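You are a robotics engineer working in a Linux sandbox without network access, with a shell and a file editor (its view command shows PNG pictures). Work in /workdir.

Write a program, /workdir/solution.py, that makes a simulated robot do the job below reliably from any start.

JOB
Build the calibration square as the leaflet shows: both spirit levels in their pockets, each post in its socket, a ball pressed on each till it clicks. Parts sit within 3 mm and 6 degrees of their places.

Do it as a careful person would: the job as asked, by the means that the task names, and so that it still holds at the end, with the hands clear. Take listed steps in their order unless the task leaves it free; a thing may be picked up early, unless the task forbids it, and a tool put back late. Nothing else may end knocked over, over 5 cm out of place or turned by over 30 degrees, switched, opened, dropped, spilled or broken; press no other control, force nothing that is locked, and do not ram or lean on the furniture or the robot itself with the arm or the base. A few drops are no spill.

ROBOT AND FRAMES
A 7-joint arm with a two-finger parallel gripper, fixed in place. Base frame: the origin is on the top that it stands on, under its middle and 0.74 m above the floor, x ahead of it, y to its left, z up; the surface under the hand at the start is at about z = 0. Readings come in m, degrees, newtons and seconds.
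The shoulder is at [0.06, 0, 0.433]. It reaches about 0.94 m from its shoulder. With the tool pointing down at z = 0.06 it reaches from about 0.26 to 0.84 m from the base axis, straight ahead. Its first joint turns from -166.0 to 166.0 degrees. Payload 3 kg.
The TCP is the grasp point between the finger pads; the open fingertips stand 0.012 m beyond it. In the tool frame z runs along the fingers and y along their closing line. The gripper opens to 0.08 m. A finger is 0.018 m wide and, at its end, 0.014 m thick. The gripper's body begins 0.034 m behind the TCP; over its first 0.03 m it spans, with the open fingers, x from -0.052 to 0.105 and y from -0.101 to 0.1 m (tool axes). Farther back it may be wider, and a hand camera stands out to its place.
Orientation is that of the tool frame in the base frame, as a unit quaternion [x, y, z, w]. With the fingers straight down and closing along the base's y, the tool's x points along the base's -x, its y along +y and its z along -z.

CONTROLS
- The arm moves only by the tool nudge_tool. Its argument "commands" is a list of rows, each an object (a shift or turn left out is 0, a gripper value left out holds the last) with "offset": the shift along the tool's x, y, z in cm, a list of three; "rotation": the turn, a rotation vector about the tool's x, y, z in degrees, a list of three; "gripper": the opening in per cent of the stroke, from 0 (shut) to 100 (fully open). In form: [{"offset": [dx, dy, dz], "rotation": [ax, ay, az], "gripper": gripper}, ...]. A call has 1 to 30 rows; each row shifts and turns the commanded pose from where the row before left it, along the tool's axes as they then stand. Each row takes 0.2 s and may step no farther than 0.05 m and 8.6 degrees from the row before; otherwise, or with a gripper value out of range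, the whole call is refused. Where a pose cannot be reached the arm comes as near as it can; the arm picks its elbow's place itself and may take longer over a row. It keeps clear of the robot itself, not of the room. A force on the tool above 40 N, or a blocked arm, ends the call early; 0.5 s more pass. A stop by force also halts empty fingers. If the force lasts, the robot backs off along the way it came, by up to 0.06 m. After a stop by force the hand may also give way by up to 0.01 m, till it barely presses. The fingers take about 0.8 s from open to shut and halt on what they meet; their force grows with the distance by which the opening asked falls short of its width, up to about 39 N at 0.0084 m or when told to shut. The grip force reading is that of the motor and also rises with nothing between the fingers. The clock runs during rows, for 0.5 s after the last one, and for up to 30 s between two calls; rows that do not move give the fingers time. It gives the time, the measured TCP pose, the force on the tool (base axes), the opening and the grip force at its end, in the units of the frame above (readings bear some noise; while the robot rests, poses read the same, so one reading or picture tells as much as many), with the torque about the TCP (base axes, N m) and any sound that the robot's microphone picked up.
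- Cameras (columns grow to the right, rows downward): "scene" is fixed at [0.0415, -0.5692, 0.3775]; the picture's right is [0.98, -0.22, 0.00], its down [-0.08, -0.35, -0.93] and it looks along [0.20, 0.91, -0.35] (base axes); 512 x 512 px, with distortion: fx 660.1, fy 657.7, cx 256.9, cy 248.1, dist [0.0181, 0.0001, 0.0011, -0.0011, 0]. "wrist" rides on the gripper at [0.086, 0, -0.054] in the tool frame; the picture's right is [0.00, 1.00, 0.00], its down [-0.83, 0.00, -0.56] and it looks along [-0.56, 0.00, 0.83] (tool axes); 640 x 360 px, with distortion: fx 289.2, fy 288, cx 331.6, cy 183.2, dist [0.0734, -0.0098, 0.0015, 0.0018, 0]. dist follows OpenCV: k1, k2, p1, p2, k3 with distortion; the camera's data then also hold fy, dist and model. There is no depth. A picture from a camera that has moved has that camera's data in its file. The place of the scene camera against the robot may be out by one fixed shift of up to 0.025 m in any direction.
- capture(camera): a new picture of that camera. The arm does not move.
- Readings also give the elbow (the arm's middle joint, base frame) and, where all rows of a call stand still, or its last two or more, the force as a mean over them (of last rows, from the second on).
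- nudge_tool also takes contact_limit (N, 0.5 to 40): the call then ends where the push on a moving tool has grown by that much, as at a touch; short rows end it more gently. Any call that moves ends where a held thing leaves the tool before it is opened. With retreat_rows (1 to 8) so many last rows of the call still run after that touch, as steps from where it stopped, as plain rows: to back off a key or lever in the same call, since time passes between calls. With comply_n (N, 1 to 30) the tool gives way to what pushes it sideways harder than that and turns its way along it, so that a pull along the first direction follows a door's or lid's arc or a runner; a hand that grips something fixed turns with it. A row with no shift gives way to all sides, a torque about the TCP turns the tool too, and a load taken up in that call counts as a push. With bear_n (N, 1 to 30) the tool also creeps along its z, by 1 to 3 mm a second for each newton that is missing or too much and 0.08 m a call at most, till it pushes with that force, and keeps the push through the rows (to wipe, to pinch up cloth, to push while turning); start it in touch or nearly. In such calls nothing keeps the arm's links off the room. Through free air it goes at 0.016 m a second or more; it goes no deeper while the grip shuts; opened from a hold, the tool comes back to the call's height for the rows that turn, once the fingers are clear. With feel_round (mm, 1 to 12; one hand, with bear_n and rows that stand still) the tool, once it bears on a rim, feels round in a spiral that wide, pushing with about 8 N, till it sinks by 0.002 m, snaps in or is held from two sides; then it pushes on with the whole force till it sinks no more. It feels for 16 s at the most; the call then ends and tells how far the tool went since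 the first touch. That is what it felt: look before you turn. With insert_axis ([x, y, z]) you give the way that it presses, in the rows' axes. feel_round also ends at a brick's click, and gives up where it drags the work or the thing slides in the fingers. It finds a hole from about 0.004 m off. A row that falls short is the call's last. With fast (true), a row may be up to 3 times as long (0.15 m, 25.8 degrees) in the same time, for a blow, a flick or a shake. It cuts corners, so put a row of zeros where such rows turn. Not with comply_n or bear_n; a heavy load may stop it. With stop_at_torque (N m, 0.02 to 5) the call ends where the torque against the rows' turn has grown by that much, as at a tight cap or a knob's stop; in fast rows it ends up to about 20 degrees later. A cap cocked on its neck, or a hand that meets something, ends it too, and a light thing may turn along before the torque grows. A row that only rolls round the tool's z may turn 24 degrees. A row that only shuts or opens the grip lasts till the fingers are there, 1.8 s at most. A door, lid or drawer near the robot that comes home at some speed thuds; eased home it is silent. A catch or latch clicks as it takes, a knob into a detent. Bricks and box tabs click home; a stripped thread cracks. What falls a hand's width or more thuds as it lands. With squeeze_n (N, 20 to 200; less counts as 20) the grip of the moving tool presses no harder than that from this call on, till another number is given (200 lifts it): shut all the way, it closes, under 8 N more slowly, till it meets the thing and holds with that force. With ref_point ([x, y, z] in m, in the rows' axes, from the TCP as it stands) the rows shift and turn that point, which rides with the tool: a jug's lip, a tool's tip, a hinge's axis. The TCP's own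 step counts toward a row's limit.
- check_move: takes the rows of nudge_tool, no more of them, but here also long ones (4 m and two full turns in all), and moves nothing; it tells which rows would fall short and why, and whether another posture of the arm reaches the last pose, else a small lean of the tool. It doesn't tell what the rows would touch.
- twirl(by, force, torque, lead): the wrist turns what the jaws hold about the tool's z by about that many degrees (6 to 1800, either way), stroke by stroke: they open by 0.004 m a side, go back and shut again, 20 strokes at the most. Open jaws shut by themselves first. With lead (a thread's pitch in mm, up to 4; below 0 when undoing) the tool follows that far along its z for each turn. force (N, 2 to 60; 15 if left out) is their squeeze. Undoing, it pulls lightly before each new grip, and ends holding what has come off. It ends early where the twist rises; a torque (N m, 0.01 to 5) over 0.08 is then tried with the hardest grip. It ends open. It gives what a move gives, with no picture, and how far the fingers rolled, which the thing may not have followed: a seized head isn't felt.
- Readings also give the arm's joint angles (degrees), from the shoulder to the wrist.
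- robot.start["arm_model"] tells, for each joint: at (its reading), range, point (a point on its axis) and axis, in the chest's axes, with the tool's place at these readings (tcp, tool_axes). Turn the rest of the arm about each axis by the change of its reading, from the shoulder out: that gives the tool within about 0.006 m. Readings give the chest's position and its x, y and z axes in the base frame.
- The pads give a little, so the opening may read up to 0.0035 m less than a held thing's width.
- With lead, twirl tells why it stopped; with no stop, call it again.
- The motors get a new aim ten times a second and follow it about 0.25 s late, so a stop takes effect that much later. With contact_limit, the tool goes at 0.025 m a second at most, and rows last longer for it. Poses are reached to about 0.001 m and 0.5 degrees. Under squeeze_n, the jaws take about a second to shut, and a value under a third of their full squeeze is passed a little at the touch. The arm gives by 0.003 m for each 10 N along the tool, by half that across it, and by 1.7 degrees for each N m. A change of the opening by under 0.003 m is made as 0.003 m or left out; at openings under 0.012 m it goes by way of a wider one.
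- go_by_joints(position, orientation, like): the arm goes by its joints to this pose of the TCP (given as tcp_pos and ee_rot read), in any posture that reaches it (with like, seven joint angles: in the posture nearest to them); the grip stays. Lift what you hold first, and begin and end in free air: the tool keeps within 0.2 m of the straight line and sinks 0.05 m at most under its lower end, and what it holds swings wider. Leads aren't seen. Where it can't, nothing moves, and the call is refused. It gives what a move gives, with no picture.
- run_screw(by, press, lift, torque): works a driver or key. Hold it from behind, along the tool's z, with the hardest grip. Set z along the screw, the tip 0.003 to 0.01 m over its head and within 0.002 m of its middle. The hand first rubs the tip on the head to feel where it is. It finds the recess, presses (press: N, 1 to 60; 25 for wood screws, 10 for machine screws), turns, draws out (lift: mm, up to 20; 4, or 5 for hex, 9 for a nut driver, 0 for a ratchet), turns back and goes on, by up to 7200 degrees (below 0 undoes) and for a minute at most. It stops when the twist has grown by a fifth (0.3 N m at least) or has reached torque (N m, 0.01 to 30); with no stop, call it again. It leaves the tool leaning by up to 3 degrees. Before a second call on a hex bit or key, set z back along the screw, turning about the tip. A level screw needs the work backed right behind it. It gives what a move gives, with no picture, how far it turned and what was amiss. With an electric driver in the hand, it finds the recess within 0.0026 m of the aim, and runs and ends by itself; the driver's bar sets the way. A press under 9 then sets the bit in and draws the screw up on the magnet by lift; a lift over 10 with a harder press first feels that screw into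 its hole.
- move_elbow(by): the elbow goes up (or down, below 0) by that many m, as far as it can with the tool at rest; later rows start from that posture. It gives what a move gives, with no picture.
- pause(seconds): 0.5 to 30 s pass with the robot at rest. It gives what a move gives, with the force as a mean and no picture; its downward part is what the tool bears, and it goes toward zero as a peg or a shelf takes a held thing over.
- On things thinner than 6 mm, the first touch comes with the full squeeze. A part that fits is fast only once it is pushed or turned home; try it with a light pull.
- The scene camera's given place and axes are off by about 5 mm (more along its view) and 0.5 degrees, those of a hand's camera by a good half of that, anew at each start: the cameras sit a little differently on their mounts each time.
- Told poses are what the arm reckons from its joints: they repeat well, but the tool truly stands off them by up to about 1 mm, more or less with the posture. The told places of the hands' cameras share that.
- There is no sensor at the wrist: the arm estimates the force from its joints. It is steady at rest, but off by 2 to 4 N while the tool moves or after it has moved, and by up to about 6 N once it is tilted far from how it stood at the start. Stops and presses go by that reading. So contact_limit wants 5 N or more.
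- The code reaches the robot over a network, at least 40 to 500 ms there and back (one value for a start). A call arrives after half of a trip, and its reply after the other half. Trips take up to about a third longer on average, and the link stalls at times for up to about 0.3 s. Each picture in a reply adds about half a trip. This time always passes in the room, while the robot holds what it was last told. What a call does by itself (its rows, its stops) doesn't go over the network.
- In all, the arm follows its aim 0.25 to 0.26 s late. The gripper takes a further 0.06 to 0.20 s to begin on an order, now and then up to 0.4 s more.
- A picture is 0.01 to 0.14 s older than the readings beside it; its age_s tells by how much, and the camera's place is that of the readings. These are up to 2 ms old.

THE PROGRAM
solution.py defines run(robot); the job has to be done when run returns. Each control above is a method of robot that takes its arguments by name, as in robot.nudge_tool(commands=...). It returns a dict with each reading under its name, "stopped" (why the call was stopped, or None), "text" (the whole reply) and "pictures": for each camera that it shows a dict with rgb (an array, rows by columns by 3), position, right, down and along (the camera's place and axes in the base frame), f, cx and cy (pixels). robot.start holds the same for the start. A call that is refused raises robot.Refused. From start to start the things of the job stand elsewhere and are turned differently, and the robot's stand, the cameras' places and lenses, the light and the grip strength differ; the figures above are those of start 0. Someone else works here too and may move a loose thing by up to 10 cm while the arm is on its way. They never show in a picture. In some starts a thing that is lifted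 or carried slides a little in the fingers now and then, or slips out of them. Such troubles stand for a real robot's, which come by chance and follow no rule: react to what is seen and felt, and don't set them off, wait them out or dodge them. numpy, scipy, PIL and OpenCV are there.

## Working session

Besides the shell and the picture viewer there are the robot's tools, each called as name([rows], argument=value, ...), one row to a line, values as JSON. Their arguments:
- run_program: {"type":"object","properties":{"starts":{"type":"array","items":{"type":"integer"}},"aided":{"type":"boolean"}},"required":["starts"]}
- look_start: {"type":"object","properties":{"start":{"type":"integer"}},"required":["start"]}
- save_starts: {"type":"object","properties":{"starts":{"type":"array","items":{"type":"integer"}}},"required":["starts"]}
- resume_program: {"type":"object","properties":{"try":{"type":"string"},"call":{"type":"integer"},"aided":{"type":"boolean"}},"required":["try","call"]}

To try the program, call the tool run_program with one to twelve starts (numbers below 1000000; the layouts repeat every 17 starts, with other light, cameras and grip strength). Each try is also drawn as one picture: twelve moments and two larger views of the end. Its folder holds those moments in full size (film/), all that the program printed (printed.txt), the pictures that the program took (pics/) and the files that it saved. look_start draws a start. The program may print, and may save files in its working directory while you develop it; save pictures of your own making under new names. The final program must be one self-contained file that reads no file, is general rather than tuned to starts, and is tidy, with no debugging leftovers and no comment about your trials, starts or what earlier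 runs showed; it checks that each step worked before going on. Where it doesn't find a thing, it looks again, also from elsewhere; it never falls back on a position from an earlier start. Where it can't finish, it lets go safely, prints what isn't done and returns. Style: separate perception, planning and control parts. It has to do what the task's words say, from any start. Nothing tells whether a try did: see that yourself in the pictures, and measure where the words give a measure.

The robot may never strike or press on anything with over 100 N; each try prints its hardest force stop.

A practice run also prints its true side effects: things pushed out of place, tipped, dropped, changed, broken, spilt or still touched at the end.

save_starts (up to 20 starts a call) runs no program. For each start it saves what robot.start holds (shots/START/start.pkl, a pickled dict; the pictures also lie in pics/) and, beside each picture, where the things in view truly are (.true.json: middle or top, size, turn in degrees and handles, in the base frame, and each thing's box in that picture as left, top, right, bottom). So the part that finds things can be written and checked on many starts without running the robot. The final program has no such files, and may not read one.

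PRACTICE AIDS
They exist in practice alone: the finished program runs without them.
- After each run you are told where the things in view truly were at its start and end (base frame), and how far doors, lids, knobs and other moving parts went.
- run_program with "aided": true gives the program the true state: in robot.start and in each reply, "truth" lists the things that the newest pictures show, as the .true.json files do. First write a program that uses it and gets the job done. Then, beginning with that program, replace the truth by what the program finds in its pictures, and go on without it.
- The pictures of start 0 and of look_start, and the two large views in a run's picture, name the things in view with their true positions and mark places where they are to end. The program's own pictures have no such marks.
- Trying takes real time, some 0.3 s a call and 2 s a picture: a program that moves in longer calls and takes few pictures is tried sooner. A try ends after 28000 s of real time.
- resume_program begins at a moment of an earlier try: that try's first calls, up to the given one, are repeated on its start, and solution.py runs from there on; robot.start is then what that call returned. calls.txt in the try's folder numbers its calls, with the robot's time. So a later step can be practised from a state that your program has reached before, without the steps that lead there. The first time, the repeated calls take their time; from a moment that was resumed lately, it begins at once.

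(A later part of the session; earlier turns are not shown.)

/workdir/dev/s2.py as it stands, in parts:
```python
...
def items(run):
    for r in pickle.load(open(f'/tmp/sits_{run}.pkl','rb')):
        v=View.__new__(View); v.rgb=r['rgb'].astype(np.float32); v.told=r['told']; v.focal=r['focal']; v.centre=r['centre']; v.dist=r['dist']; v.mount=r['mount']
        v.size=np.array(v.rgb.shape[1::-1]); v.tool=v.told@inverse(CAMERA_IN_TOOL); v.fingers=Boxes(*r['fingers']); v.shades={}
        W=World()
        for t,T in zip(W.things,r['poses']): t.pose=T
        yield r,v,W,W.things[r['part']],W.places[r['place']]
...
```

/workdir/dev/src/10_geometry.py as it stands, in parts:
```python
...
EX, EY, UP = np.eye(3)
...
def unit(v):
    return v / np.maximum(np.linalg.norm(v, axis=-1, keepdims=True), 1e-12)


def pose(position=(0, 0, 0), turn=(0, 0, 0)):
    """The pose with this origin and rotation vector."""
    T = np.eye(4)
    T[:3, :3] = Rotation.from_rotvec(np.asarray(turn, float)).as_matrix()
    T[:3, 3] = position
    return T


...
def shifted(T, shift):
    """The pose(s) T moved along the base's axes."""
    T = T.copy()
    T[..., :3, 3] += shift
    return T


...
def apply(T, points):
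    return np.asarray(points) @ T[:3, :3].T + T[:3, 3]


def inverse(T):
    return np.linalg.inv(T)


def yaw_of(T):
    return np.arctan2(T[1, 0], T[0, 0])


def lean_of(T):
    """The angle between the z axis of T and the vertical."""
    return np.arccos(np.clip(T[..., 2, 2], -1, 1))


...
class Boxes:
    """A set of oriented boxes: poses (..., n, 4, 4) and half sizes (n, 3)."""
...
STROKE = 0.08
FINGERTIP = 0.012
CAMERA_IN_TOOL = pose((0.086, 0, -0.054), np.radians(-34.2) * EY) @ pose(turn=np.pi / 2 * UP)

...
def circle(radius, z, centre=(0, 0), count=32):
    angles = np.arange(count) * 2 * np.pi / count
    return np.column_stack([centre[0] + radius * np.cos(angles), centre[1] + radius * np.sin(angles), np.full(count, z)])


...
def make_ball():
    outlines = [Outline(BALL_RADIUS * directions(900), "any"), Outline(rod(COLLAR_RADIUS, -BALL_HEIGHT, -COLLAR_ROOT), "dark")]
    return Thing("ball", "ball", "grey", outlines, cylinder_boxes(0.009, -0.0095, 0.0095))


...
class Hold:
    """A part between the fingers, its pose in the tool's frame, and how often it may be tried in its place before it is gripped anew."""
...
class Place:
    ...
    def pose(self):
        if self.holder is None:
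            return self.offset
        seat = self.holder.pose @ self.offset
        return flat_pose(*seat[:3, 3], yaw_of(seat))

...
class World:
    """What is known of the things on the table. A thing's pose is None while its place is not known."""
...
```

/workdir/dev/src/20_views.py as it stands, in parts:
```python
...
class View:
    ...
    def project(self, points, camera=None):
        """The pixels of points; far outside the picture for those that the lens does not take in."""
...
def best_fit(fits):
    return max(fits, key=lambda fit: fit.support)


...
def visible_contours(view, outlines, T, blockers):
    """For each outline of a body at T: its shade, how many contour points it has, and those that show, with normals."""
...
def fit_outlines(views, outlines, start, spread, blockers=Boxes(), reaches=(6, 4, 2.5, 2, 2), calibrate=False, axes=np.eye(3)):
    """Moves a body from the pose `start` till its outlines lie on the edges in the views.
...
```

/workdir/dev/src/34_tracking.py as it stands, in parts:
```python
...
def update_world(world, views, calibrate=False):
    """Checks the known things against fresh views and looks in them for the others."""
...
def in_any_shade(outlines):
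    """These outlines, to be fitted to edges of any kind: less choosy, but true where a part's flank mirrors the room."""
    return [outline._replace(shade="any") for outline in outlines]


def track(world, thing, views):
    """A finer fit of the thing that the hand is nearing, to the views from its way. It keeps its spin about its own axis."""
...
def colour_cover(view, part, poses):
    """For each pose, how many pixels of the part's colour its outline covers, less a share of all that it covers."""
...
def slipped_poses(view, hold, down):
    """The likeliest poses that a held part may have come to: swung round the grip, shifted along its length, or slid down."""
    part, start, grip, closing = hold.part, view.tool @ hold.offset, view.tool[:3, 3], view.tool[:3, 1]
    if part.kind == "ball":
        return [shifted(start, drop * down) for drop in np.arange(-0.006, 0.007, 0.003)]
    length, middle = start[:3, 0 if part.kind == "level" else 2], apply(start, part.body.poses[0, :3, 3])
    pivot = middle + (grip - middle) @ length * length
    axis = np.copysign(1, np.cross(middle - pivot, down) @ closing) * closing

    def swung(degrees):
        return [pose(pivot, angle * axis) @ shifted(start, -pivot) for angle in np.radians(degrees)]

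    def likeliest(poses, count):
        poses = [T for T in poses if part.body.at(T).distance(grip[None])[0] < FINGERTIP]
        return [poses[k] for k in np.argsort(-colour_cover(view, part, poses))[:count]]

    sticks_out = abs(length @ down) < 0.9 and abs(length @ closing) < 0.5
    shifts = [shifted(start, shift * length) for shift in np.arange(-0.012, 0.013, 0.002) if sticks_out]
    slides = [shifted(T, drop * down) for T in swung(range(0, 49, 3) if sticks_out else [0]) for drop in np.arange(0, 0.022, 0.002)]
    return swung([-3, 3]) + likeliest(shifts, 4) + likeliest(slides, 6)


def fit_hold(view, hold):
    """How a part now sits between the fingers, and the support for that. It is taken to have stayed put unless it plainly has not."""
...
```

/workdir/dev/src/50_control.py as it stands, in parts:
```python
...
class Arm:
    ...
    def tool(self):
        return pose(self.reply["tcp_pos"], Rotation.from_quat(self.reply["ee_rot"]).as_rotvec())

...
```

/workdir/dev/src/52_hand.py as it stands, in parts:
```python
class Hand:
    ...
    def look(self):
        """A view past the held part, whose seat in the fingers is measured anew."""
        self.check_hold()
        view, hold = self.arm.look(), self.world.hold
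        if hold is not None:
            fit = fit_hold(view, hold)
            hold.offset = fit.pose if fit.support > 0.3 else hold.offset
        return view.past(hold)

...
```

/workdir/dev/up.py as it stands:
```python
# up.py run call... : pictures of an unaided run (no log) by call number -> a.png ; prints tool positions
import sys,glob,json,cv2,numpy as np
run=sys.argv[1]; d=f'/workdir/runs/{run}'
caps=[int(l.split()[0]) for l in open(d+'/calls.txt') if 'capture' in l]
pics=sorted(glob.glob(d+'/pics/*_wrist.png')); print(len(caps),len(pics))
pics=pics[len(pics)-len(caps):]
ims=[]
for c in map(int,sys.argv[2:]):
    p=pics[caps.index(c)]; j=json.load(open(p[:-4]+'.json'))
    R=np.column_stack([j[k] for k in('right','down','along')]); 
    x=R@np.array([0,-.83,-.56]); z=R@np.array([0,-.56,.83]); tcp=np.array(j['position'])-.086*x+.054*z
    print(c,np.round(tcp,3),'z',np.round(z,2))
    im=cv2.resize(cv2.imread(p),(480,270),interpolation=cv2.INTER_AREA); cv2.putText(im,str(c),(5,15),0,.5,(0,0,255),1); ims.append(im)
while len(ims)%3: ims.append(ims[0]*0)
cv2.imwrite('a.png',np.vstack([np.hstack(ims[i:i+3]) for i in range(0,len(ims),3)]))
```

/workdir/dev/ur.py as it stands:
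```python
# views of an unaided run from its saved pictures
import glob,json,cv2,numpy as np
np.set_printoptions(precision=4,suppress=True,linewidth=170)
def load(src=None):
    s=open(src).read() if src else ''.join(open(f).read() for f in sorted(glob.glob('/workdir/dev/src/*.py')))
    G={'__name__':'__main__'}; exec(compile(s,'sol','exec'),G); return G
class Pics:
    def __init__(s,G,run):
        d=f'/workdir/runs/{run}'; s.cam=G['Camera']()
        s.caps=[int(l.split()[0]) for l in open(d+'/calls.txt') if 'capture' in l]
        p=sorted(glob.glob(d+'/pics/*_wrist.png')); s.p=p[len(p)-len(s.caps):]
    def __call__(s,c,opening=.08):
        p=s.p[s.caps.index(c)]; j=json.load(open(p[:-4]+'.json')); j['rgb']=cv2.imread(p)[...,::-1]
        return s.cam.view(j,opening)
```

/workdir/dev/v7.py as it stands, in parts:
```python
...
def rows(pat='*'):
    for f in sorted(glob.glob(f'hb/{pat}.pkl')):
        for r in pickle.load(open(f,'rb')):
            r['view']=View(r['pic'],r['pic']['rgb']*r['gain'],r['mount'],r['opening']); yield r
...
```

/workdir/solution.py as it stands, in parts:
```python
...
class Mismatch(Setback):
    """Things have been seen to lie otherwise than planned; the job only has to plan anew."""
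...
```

```bash
cd /workdir/dev; python - <<'E'
def sub(f,a,b):
    s=open(f).read(); assert s.count(a)==1,(f,a,s.count(a)); open(f,'w').write(s.replace(a,b))
sub('src/10_geometry.py','FINGERTIP = 0.012\n','FINGERTIP, PAD_EDGE = 0.012, 0.0085\n')
sub('src/34_tracking.py','"""The likeliest poses that a held part may have come to: swung round the grip, shifted along its length, or slid down."""',
 '"""The likeliest poses that a held part may have come to: slid down or to the pads\' edge, swung round the grip, or shifted along its length."""')
sub('src/34_tracking.py','''        return [shifted(start, drop * down) for drop in np.arange(-0.006, 0.007, 0.003)]
''','''        moves = product((0, -PAD_EDGE, PAD_EDGE), np.arange(-0.006, 0.007, 0.003))
        return [shifted(start, aside * np.cross(closing, down) + drop * down) for aside, drop in moves]
''')
sub('src/52_hand.py','''        """A view past the held part, whose seat in the fingers is measured anew."""
''','''        """A view past the held part, whose seat in the fingers is measured anew. A ball at the pads' edge has to be gripped again."""
''')
sub('src/52_hand.py','''            fit = fit_hold(view, hold)
            hold.offset = fit.pose if fit.support > 0.3 else hold.offset
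''','''            before, fit = hold.offset, fit_hold(view, hold)
            hold.offset = fit.pose if fit.support > 0.3 else before
            if hold.part.kind == "ball" and abs(hold.offset - before)[0, 3] > 0.7 * PAD_EDGE:
                hold.chances = 0
                raise Mismatch("the ball has slid to the edge of the pads")
''')
E
python build.py; python unused.py; diff solution_037.py /workdir/solution.py; cat > v9.py <<'E'
from v7 import *
b=make_ball(); n=0
for r in rows():
    f=fit_hold(r['view'],Hold(b,r['offset'])); n+=1
    if f.support>.3 and abs(f.pose-r['offset'])[0,3]>.7*PAD_EDGE: print(r['run'][:3]+r['run'][9:],r['call'],end='; ')
print(n)
E
OMP_NUM_THREADS=1 python v9.py
```

```text
2365 lines
[]
weigh 1835 ['best']
164 20 122403
173c173
< FINGERTIP = 0.012
---
> FINGERTIP, PAD_EDGE = 0.012, 0.0085
1286c1286
<     """The likeliest poses that a held part may have come to: swung round the grip, shifted along its length, or slid down."""
---
>     """The likeliest poses that a held part may have come to: slid down or to the pads' edge, swung round the grip, or shifted along its length."""
1289c1289,1290
<         return [shifted(start, drop * down) for drop in np.arange(-0.006, 0.007, 0.003)]
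---
>         moves = product((0, -PAD_EDGE, PAD_EDGE), np.arange(-0.006, 0.007, 0.003))
>         return [shifted(start, aside * np.cross(closing, down) + drop * down) for aside, drop in moves]
2033c2034
<         """A view past the held part, whose seat in the fingers is measured anew."""
---
>         """A view past the held part, whose seat in the fingers is measured anew. A ball at the pads' edge has to be gripped again."""
2037,2038c2038,2042
<             fit = fit_hold(view, hold)
<             hold.offset = fit.pose if fit.support > 0.3 else hold.offset
---
>             before, fit = hold.offset, fit_hold(view, hold)
>             hold.offset = fit.pose if fit.support > 0.3 else before
>             if hold.part.kind == "ball" and abs(hold.offset - before)[0, 3] > 0.7 * PAD_EDGE:
>                 hold.chances = 0
>                 raise Mismatch("the ball has slid to the edge of the pads")
032107 358; 032107 361; 032107 363; 032107 389; 032107 391; 032107 394; 035222 337; 035222 340; 035222 342; 037236 316; 037236 319; 037236 321; 332
```

run_program(starts=[236,222])

```text
start 236: the program ran to its end; ended at 1273 s after 755 calls; force stops 0; side effects: none; picture: runs/038_start236/film.png
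truly, at the start (base frame, m): calibration frame middle [0.199, -0.317, 0.016], turned -74.0 degrees; spirit level middle [0.105, -0.763, 0.008], turned -136.0 degrees; spirit level middle [0.063, -0.583, 0.008], turned 38.0 degrees; red post middle [0.302, -0.072, 0.032], turned -59.0 degrees; yellow post middle [0.251, 0.014, 0.052], turned -59.0 degrees; green post middle [0.328, -0.115, 0.042], turned -59.0 degrees; blue post middle [0.276, -0.029, 0.062], turned -59.0 degrees; marker ball middle [0.227, -0.521, 0.01], turned -131.0 degrees; marker ball middle [0.276, -0.778, 0.01], turned 34.0 degrees; marker ball middle [0.36, -0.484, 0.01], turned -83.0 degrees; marker ball middle [0.216, -0.647, 0.01], turned 82.0 degrees; ball board middle [0.3, -0.61, 0.009], turned -90.0 degrees
truly, at the end (base frame, m): calibration frame middle [0.199, -0.317, 0.016], turned -74.0 degrees; spirit level middle [0.169, -0.211, 0.026], turned 16.0 degrees; spirit level middle [0.147, -0.382, 0.026], turned -75.0 degrees; red post middle [0.104, -0.23, 0.044], turned -119.0 degrees; yellow post middle [0.13, -0.321, 0.064], turned 164.0 degrees; green post middle [0.164, -0.442, 0.054], turned -119.0 degrees; blue post middle [0.233, -0.193, 0.074], turned -106.0 degrees; marker ball middle [0.104, -0.23, 0.072], turned -151.0 degrees; marker ball middle [0.233, -0.193, 0.132], turned 123.0 degrees; marker ball middle [0.13, -0.321, 0.112], turned -39.0 degrees; marker ball middle [0.164, -0.442, 0.092], turned -60.0 degrees; ball board middle [0.3, -0.61, 0.009], turned -90.0 degrees
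At the level in the short arm: the spirit level is no longer where it was.
At the ball on the red post: the arm stopped on its way: the held thing left the tool; the commanded pose is now the measured one.
Backing off: the ball slipped out of the fingers.
At the ball on the blue post: the ball is turned otherwise than it seemed.
At the ball on the blue post: the ball did not click.
At the blue post: the blue post slipped out of the fingers.
At the blue post: the arm stopped on its way: the held thing left the tool; the commanded pose is now the measured one.
Backing off: the blue post slipped out of the fingers.
At the blue post: the blue post did not go in.

start 222: the program ran to its end; ended at 771 s after 459 calls; force stops 0; side effects: none; picture: runs/038_start222/film.png
truly, at the start (base frame, m): calibration frame middle [0.414, 0.106, 0.016], turned -104.0 degrees; spirit level middle [0.377, 0.28, 0.008], turned -3.0 degrees; spirit level middle [0.617, 0.376, 0.008], turned -102.0 degrees; red post middle [0.314, 0.332, 0.032], turned 2.0 degrees; yellow post middle [0.214, 0.329, 0.052], turned 2.0 degrees; green post middle [0.364, 0.334, 0.042], turned 2.0 degrees; blue post middle [0.264, 0.331, 0.062], turned 2.0 degrees; marker ball middle [0.766, 0.309, 0.022], turned -54.0 degrees; marker ball middle [0.799, 0.18, 0.01], turned 27.0 degrees; marker ball middle [0.542, 0.325, 0.01], turned 81.0 degrees; marker ball middle [0.618, 0.134, 0.01], turned -172.0 degrees; leaflet middle [0.413, 0.532, 0.133], turned 3.0 degrees; post board middle [0.289, 0.332, 0.01], turned 2.0 degrees; ball board middle [0.679, 0.313, 0.009], turned 2.0 degrees
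truly, at the end (base frame, m): calibration frame middle [0.414, 0.106, 0.016], turned -104.0 degrees; spirit level middle [0.44, 0.213, 0.026], turned -15.0 degrees; spirit level middle [0.337, 0.075, 0.026], turned -104.0 degrees; red post middle [0.374, 0.229, 0.044], turned 80.0 degrees; yellow post middle [0.352, 0.137, 0.064], turned 6.0 degrees; green post middle [0.322, 0.015, 0.054], turned -11.0 degrees; blue post middle [0.505, 0.197, 0.074], turned 169.0 degrees; marker ball middle [0.505, 0.197, 0.132], turned -97.0 degrees; marker ball middle [0.374, 0.229, 0.072], turned -91.0 degrees; marker ball middle [0.352, 0.137, 0.112], turned 39.0 degrees; marker ball middle [0.322, 0.015, 0.092], turned 159.0 degrees
At the ball on the blue post: no part for it is in reach.
At the ball on the blue post: the arm stopped on its way: the held thing left the tool; the commanded pose is now the measured one.
Backing off: the ball slipped out of the fingers.
```

```bash
cd /workdir/dev; python - <<'E'
L=[l.split() for l in open('/workdir/runs/038_start236/calls.txt')]
s=''
prev=None;cnt=0
for l in L[330:]:
    if l[3]=='capture': s+=f" [{l[0]}]"
    else: s+=l[3][0]
print(s)
E
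```

```text
 [331]ng [334]cn [337]n [339]nn [342]gggggggggg [353]cn [356]n [358]nnnnnnnn [367]ngg [371]cn [374]nngg [379]cn [382]n [384]nnn [388]gggggggggggggggggg [407]cn [410]n [412]nnnn [417]g [419]g [421]g [423]ngg [427]cn [430]n [432]nn [435]ggggggggg [445]cn [448]n [450]nnnn [455]g [457]gg [460]g [462]ngg [466]cn [469]n [471]nn [474]gggggggggg [485]cn [488]n [490]nnnnnnnnnnnnnnnnnnnnnnnnnnnnnnnnnn [525]g [527]g [529]g [531]gggggggggggggg [546]cn [549]n [551]nnnn [556]g [558]g [560]g [562]ngg [566]cn [569]n [571]nn [574]ggggggg [582]cn [585]n [587]nnnn [592]g [594]g [596]g [598]ngg [602]cn [605]n [607]nngn [612]gg [615]g [617]g [619]ngg [623]cn [626]n [628]nn [631]gggggn [638]gg [641]g [643]g [645]nggg [650]cn [653]n [655]nnn [659]gggggggggggggggg [676]cn [679]n [681]nnnng [687]g [689]g [691]g [693]ggggggggggg [705]cn [708]n [710]nnn [714]ng [717]cn [720]n [722]nn [725]ggggggggg [735]cn [738]n [740]nnnnnn [747]n [749]g [751]g [753]g [755]
```

View /workdir/runs/038_start236/film.png

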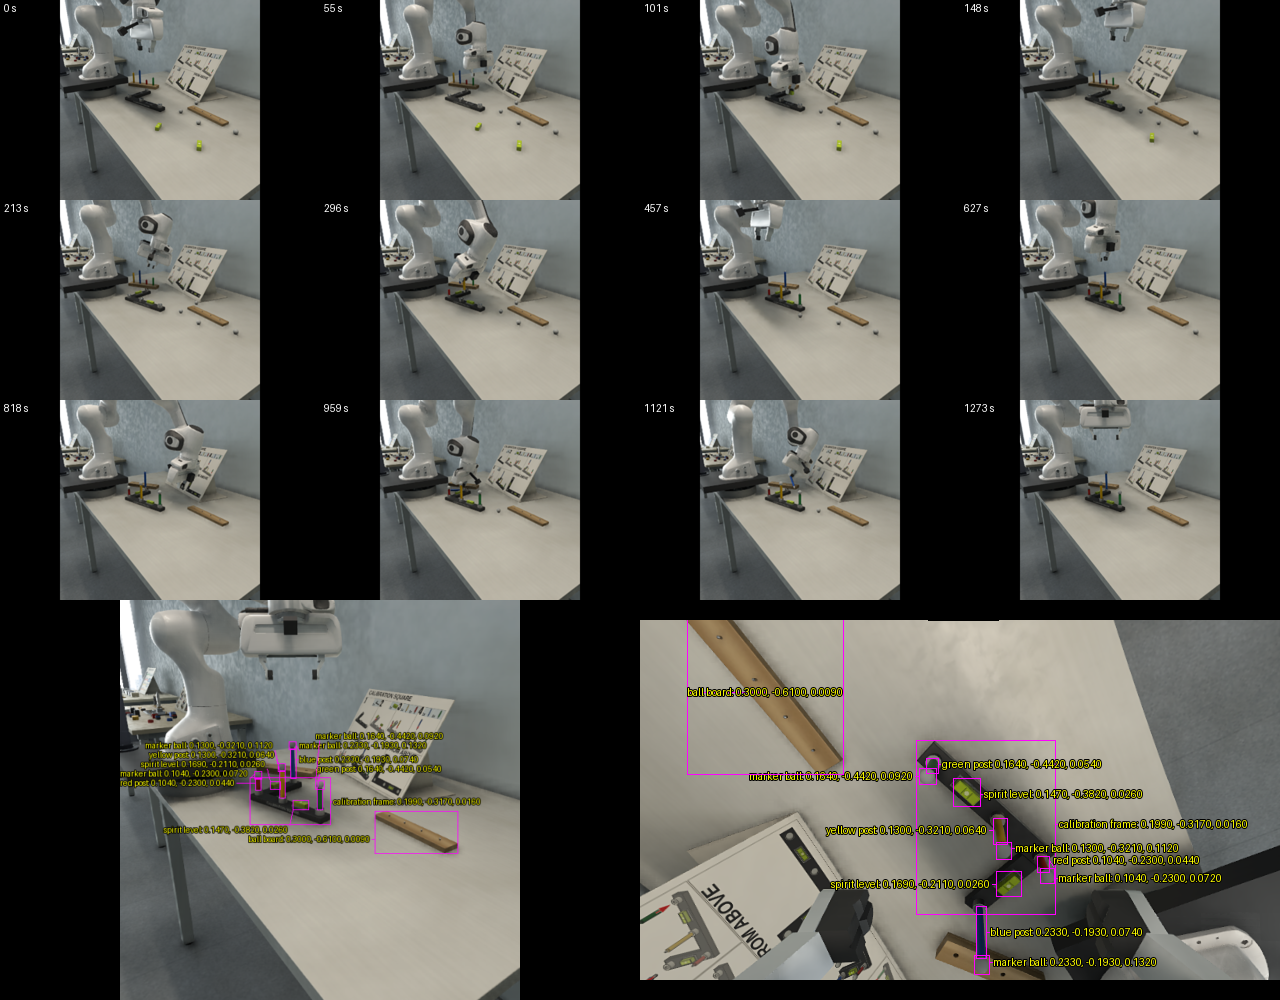

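```bash
cd /workdir/dev; OMP_NUM_THREADS=1 python up.py 038_start236 471 474 485 490 525 527 546 551 556 566 571 574
```

```text
192 193
471 [ 0.224 -0.51   0.017] z [ 0.01  0.26 -0.97]
474 [ 0.224 -0.52   0.063] z [-0.01  0.26 -0.97]
485 [ 0.24  -0.205  0.189] z [-0.14  0.23 -0.96]
490 [ 0.234 -0.197  0.153] z [-0.14  0.23 -0.96]
525 [ 0.239 -0.205  0.191] z [-0.14  0.24 -0.96]
527 [ 0.204 -0.33   0.22 ] z [-0.21 -0.   -0.98]
546 [ 0.224 -0.523  0.062] z [ 0.    0.26 -0.97]
551 [ 0.224 -0.513  0.026] z [ 0.    0.24 -0.97]
556 [ 0.225 -0.541  0.132] z [ 0.    0.24 -0.97]
566 [ 0.252 -0.198  0.121] z [-0.11  0.24 -0.97]
571 [ 0.213 -0.158  0.019] z [-0.14  0.27 -0.95]
574 [ 0.226 -0.173  0.06 ] z [-0.14  0.28 -0.95]
```

View /workdir/dev/a.png

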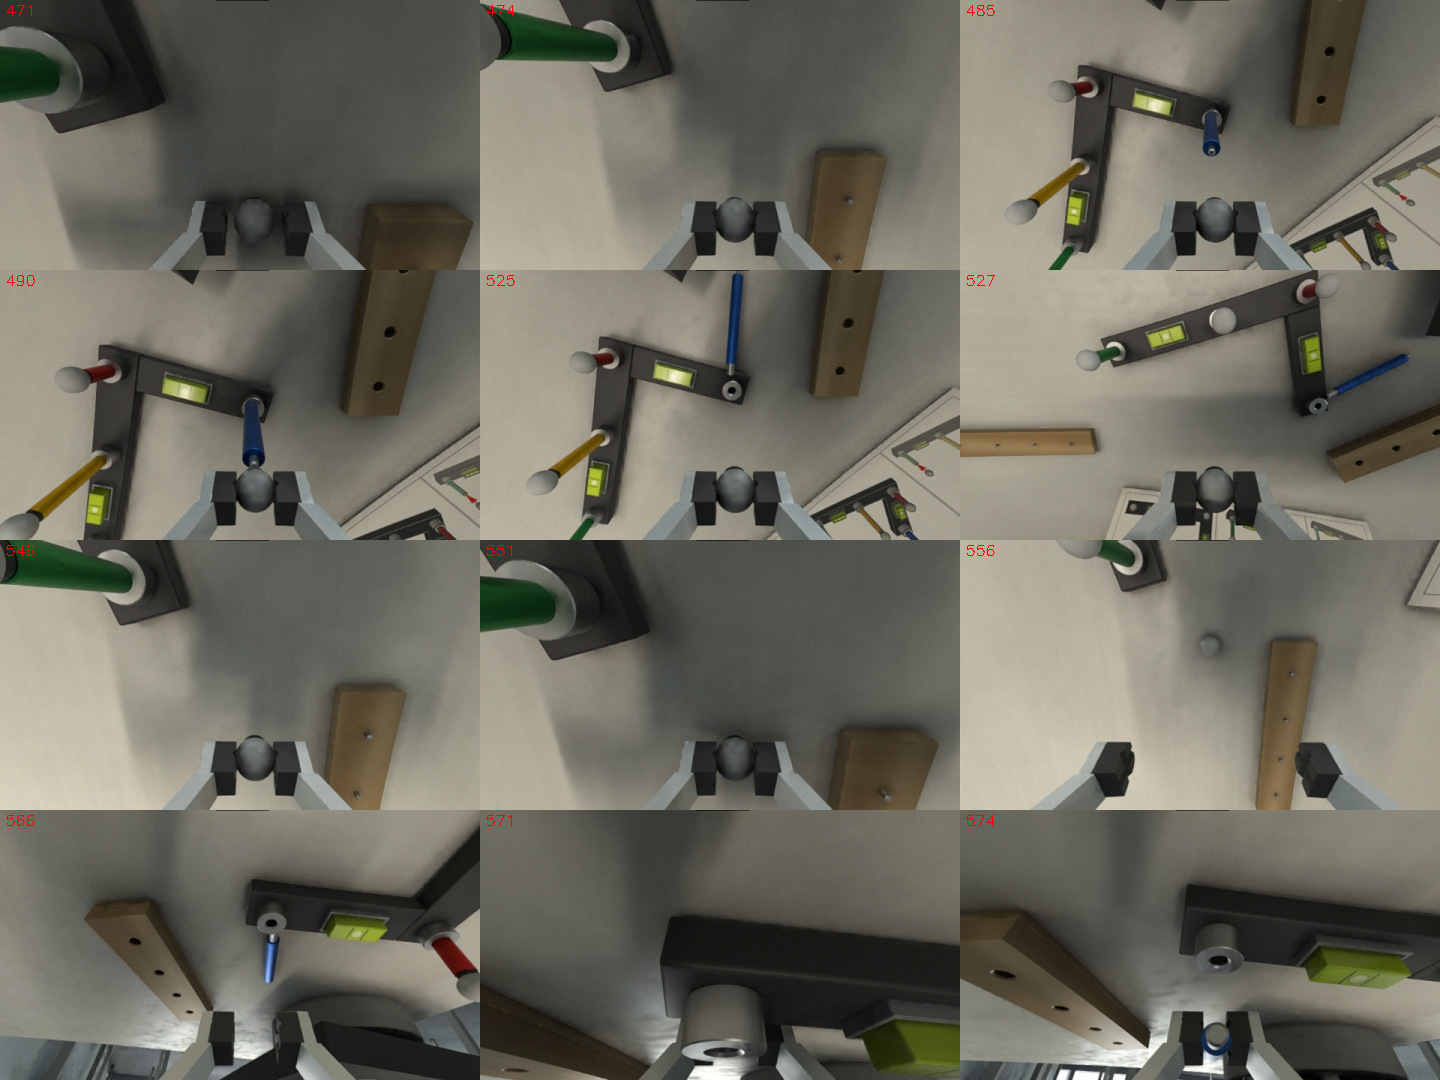

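```bash
cd /workdir/runs; grep -l "did not click" 02[3-9]*/printed.txt 03*/printed.txt | while read f; do d=$(dirname $f); echo "$d $(ls $d/log.pkl 2>/dev/null | wc -l): $(grep -A1 'did not click' $f | cut -c1-70 | tr '\n' '|')"; done; ls -d 02[3-9]* 03* | wc -l; cd ../dev; OMP_NUM_THREADS=1 python - <<'E'
L=[l.split() for l in open('/workdir/runs/038_start236/calls.txt')]
print([(l[0],l[1]) for l in L[489:526]])
E
```

```text
023_start35 1: At the ball on the blue post: the ball did not click.|At the ball on the blue post: the ball did not click.|At the ball on the blue post: the ball did not go in.|
031_start107 1: At the ball on the red post: the ball did not click.|At the red post: the hand met something on its way down.|
035_start222 0: At the ball on the blue post: the ball did not click.|At the ball on the blue post: the ball did not click.|At the ball on the blue post: the ball slipped out of the fingers.|
037_start236 0: At the ball on the green post: the ball did not click.|At the ball on the green post: things lie otherwise than planned.|At the ball on the green post: the ball did not click.|Backing off: the ball slipped out of the fingers.|
038_start236 0: At the ball on the blue post: the ball did not click.|At the blue post: the blue post slipped out of the fingers.|
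147
[('490', '833.0'), ('491', '834.9'), ('492', '836.4'), ('493', '837.9'), ('494', '839.6'), ('495', '841.1'), ('496', '842.6'), ('497', '844.3'), ('498', '845.9'), ('499', '847.7'), ('500', '849.3'), ('501', '850.9'), ('502', '852.6'), ('503', '854.1'), ('504', '856.0'), ('505', '857.7'), ('506', '859.4'), ('507', '861.0'), ('508', '862.9'), ('509', '864.5'), ('510', '866.6'), ('511', '869.5'), ('512', '870.5'), ('513', '871.6'), ('514', '872.6'), ('515', '873.7'), ('516', '874.8'), ('517', '875.8'), ('518', '876.9'), ('519', '878.0'), ('520', '879.0'), ('521', '880.1'), ('522', '881.2'), ('523', '882.3'), ('524', '885.4'), ('525', '885.7'), ('526', '888.4')]
```

```bash
cd /workdir/dev; cat > v10.py <<'E'
from ur import *
G=load(); P=Pics(G,'038_start236')
def crop(rgb): return cv2.resize(np.clip(rgb*1.3,0,255).astype(np.uint8)[200:350,265:415,::-1],None,fx=2.3,fy=2.3,interpolation=cv2.INTER_CUBIC)
ims=[crop(P(c,.018).rgb) for c in (450,466,471,474,490,525,722,740)]
cv2.imwrite('a.png',np.vstack([np.hstack(ims[:4]),np.hstack(ims[4:])]))
E
OMP_NUM_THREADS=1 python v10.py
```

```text
(no output)
```

View /workdir/dev/a.png

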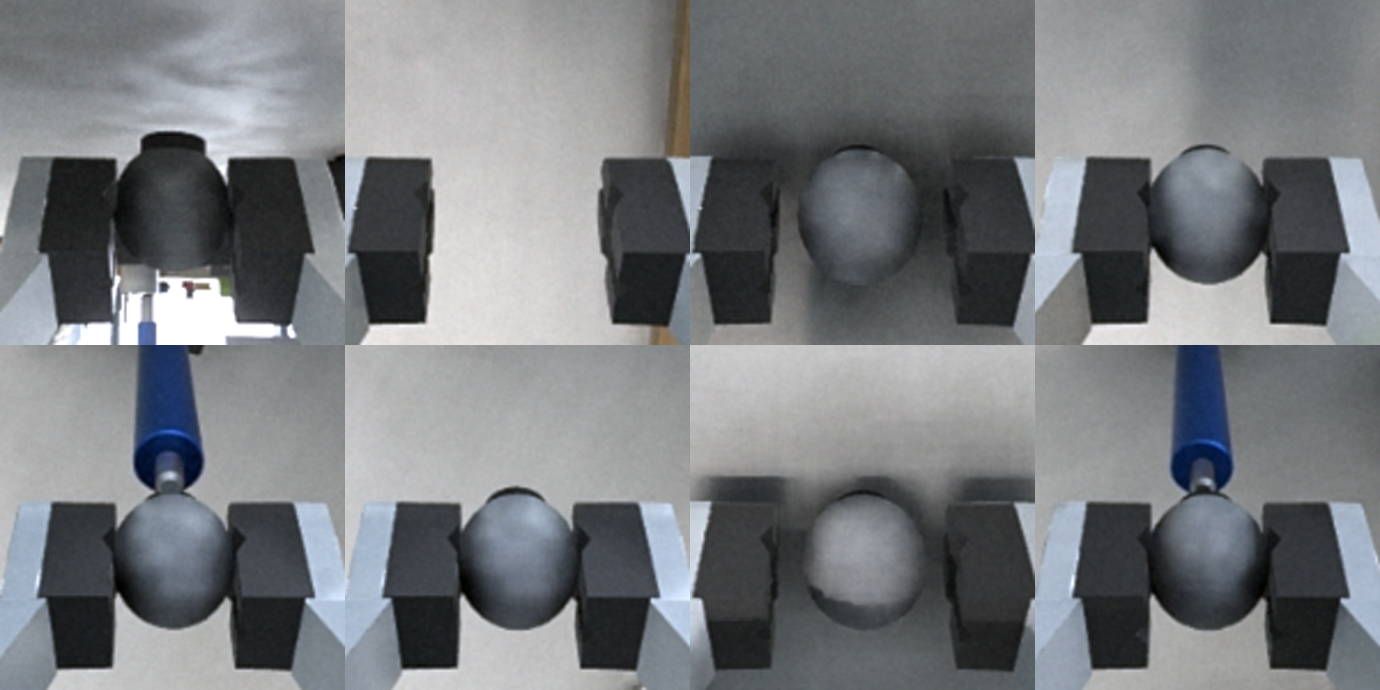

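```bash
cd /workdir/dev; cat > v11.py <<'E'
from ur import *
G=load(); globals().update({k:v for k,v in G.items() if k[0]!='_'})
P=Pics(G,'038_start236'); w=World(); V=[P(c) for c in P.caps[:11]]
update_world(w,V,calibrate=True); print(w.frame.pose[:3,3],np.degrees(yaw_of(w.frame.pose)))
pl=[p for p in w.places if p.parts==[w.posts['blue']]][0]; post=w.posts['blue']; print('seat',pl.pose[:3,3])
print([c for c in P.caps if 150<c<330])
def top(T): return apply(T,.09*UP)
for cs in ((485,488,490),(735,738,740),(417,419,421,423),(455,457,460,462),(749,751,753,755)):
    vs=[P(c,.018) for c in cs]
    best=best_fit([fit_outlines(vs,post.outlines[:1],pl.pose@pose(z*UP,t),[.002,.002,.005,.05,.05,0],reaches=(10,7,4,2.5,2)) for z in (0,.006,.012) for t in (0*EX,.06*EX,-.06*EX,.06*EY,-.06*EY)])
    print(cs,'foot',best.pose[:3,3],'top',top(best.pose),'lean %.1f sup %.2f seen %.2f'%(np.degrees(lean_of(best.pose)),best.support,best.seen),'tool',vs[-1].tool[:3,3],vs[-1].tool[:3,2].round(2))
E
OMP_NUM_THREADS=1 python v11.py
```

```text
[ 0.1033 -0.2306 -0.0004] -74.26389765727974
seat [ 0.2333 -0.194   0.0316]
[153, 167, 170, 172, 176, 180, 183, 185, 188, 195, 198, 200, 206, 209, 212, 214, 218, 227, 230, 232, 236, 239, 242, 244, 247, 252, 255, 257, 259, 263, 266, 268, 271, 282, 285, 287, 296, 300, 303, 305, 308, 318, 321, 323]
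(485, 488, 490) foot [ 0.2303 -0.1907  0.0381] top [ 0.2314 -0.1923  0.128 ] lean 1.2 sup 0.82 seen 1.00 tool [ 0.2338 -0.1964  0.1532] [-0.14  0.24 -0.96]
(735, 738, 740) foot [ 0.2346 -0.1937  0.0338] top [ 0.2341 -0.1936  0.1238] lean 0.3 sup 0.91 seen 1.00 tool [ 0.2366 -0.1947  0.1516] [-0.24  0.13 -0.96]
(417, 419, 421, 423) foot [ 0.2282 -0.1894  0.0454] top [ 0.2293 -0.1879  0.1354] lean 1.2 sup 0.94 seen 0.71 tool [ 0.1042 -0.3311  0.3395] [-0.21 -0.   -0.98]
(455, 457, 460, 462) foot [ 0.2288 -0.1895  0.0467] top [ 0.2281 -0.1894  0.1367] lean 0.5 sup 0.88 seen 0.63 tool [ 0.2045 -0.3303  0.3395] [-0.21 -0.   -0.98]
(749, 751, 753, 755) foot [ 0.2342 -0.1927  0.0322] top [ 0.2343 -0.193   0.1222] lean 0.2 sup 0.49 seen 1.00 tool [ 0.1056 -0.4338  0.34  ] [-0.11 -0.18 -0.98]
```

```bash
cd /workdir/dev; python - <<'E'
L=[l.split() for l in open('/workdir/runs/038_start236/calls.txt')]
print(' '.join(f"[{l[0]}]" if l[3]=='capture' else l[3][0]+('%.1f'%(float(l[1])-float(p[1])) if l[3][0]=='n' else '') for p,l in zip(L[175:250],L[176:251])))
E
OMP_NUM_THREADS=1 python up.py 038_start236 180 183 185 188 195 198 200 206 209 227 230 232
```

```text
n1.6 g g [180] c n4.2 [183] n3.0 [185] n1.5 n2.5 [188] g g g g g g [195] c n1.7 [198] n2.1 [200] n3.9 n1.0 n17.1 n2.2 n4.2 [206] n1.7 g [209] c n4.1 [212] n3.1 [214] n1.3 n1.3 n2.5 [218] g g g g g g g g [227] c n1.9 [230] n2.1 [232] n4.8 n1.3 n4.3 [236] n4.2 g [239] c n4.2 [242] n2.8 [244] n1.6 n2.2 [247] g g g n1.7
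192 193
180 [ 0.314 -0.039  0.221] z [-0.33  0.09 -0.94]
183 [ 0.286 -0.031  0.143] z [-0.32  0.09 -0.94]
185 [ 0.277 -0.029  0.097] z [-0.33  0.08 -0.94]
188 [ 0.291 -0.033  0.154] z [-0.33  0.08 -0.94]
195 [ 0.242 -0.202  0.188] z [-0.23  0.22 -0.95]
198 [ 0.237 -0.197  0.175] z [-0.24  0.23 -0.95]
200 [ 0.233 -0.193  0.157] z [-0.23  0.22 -0.95]
206 [ 0.26  -0.218  0.261] z [-0.24  0.22 -0.95]
209 [ 0.344 -0.119  0.187] z [-0.14  0.03 -0.99]
227 [ 0.166 -0.447  0.128] z [-0.05  0.13 -0.99]
230 [ 0.166 -0.446  0.107] z [-0.04  0.13 -0.99]
232 [ 0.164 -0.443  0.089] z [-0.04  0.12 -0.99]
```

View /workdir/dev/a.png

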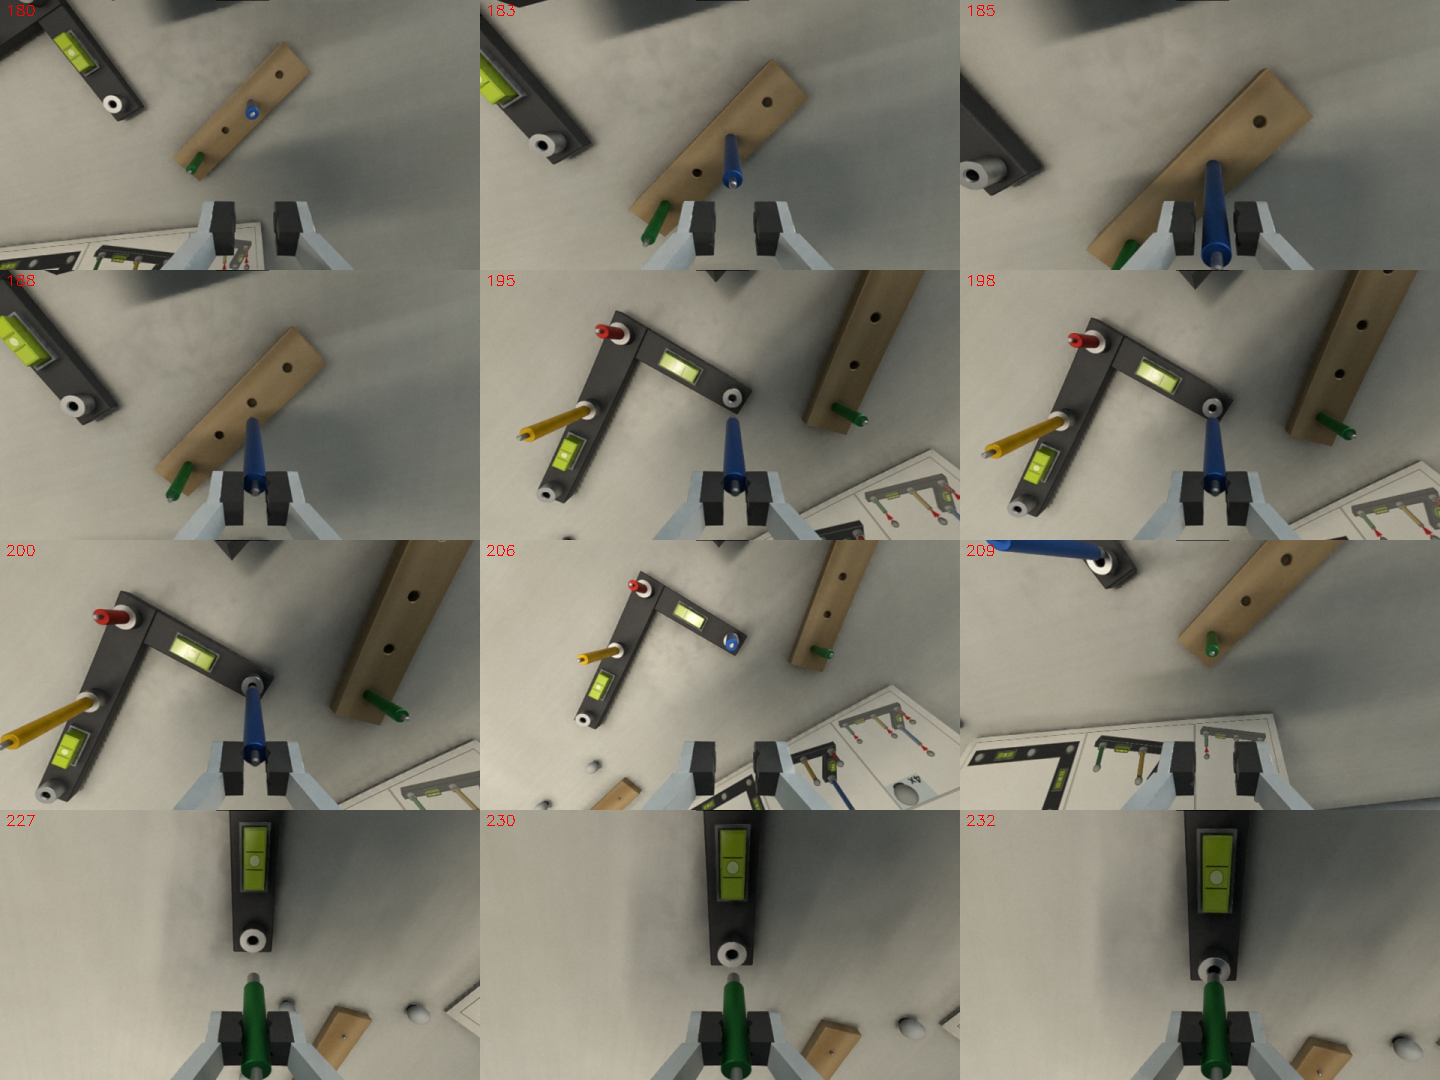

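```bash
cd /workdir/dev; cat > v12.py <<'E'
from ur import *
np.set_printoptions(precision=1,suppress=True,linewidth=170)
G=load(); globals().update({k:v for k,v in G.items() if k[0]!='_'})
P=Pics(G,'038_start236'); w=World(); V=[P(c) for c in P.caps[:11]]
update_world(w,V,calibrate=True); post=w.posts['blue']
vs=[P(c,.02) for c in (180,183,185)]
for k in (1,2,3): post.pose=track(w,post,vs[:k]).pose
hold=Hold(post,inverse(vs[-1].tool)@post.pose); o0=hold.offset.copy()
def desc(o,v):
    T=v.tool@o; return f"foot {1e3*o[:3,3]} top {1e3*apply(o,.09*UP)} lean {np.degrees(lean_of(T)):.1f}"
print('grip',desc(o0,vs[-1])); ims=[]
for c in (188,195,198,200):
    v=P(c,.011); f=fit_hold(v,hold); hold.offset=f.pose if f.support>.3 else hold.offset
    print(c,desc(f.pose,v),'%.2f'%f.support)
    im=cv2.resize(np.clip(v.rgb*1.3,0,255).astype(np.uint8)[160:360,290:390,::-1],None,fx=3.5,fy=3.5,interpolation=cv2.INTER_CUBIC).copy()
    for sh,n,pts,nn in visible_contours(v,post.outlines,v.tool@f.pose,Boxes()):
        for p in v.project(apply(v.tool@f.pose,pts)): cv2.circle(im,tuple(np.round((p-(290,160)+.5)*3.5-.5).astype(int).tolist()),1,(0,255,255),-1)
    ims.append(im)
    if c in(188,200):
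        closing=v.tool[:3,1]; down=unit((UP@closing)*closing-UP); axes=np.column_stack([np.cross(closing,down),closing,down]); st=v.tool@o0
        for d in range(14,34,3):
            g=fit_outlines([v],in_any_shade(post.outlines),shifted(st,1e-3*d*down),[.0004,.001,.002,.02,.03,.02],reaches=(5,3,2),axes=axes)
            print('    from',d,desc(inverse(v.tool)@g.pose,v),'%.2f'%g.support,'cover %.0f'%colour_cover(v,post,[g.pose])[0])
cv2.imwrite('a.png',np.hstack(ims))
E
OMP_NUM_THREADS=1 python v12.py
```

```text
grip foot [-26.6   0.8  71.9] top [  4.1   0.4 -12.7] lean 0.1
188 foot [-31.8   0.9  86.7] top [-1.2  0.6  2.1] lean 0.4 0.64
    from 14 foot [-31.    0.9  84.3] top [ 0.2  0.5 -0.1] lean 0.6 0.61 cover 1434
    from 17 foot [-32.2   0.9  87.8] top [-1.2  0.6  3.3] lean 0.5 0.62 cover 1491
    from 20 foot [-33.7   0.9  92.6] top [-4.5  0.8  7.5] lean 1.0 0.61 cover 1548
    from 23 foot [-34.8   0.9  95.6] top [-3.4  0.5 11.2] lean 0.7 0.84 cover 1600
    from 26 foot [-35.3   0.9  96.5] top [-4.4  0.5 12. ] lean 0.4 0.86 cover 1603
    from 29 foot [-36.    0.9  98.3] top [-6.3  0.6 13.3] lean 0.6 0.86 cover 1602
    from 32 foot [-37.3   0.9 101.6] top [-6.5  0.7 17.1] lean 0.4 0.82 cover 1501
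195 foot [-35.3   1.   97.2] top [-4.9  0.4 12.5] lean 0.9 0.87
198 foot [-35.2   1.   97.2] top [-4.8  0.4 12.5] lean 0.6 0.87
200 foot [-34.8   1.   97.4] top [-4.9  0.4 12.5] lean 0.4 0.92
    from 14 foot [-30.9   0.9  84.8] top [0.1 0.3 0.4] lean 1.3 0.62 cover 1437
    from 17 foot [-32.1   0.9  88.7] top [-2.2  0.3  3.9] lean 0.5 0.63 cover 1504
    from 20 foot [-33.8   0.9  94.9] top [-5.   0.5  9.6] lean 0.0 0.69 cover 1601
    from 23 foot [-34.7   0.9  97.2] top [-4.8  0.4 12.4] lean 0.4 0.91 cover 1642
    from 26 foot [-35.2   1.   98.1] top [-5.7  0.4 13. ] lean 0.0 0.90 cover 1643
    from 29 foot [-35.9   1.   99.5] top [-5.5  0.4 14.8] lean 0.8 0.87 cover 1603
    from 32 foot [-36.6   1.  101. ] top [-5.1  0.4 16.7] lean 1.6 0.84 cover 1535
```

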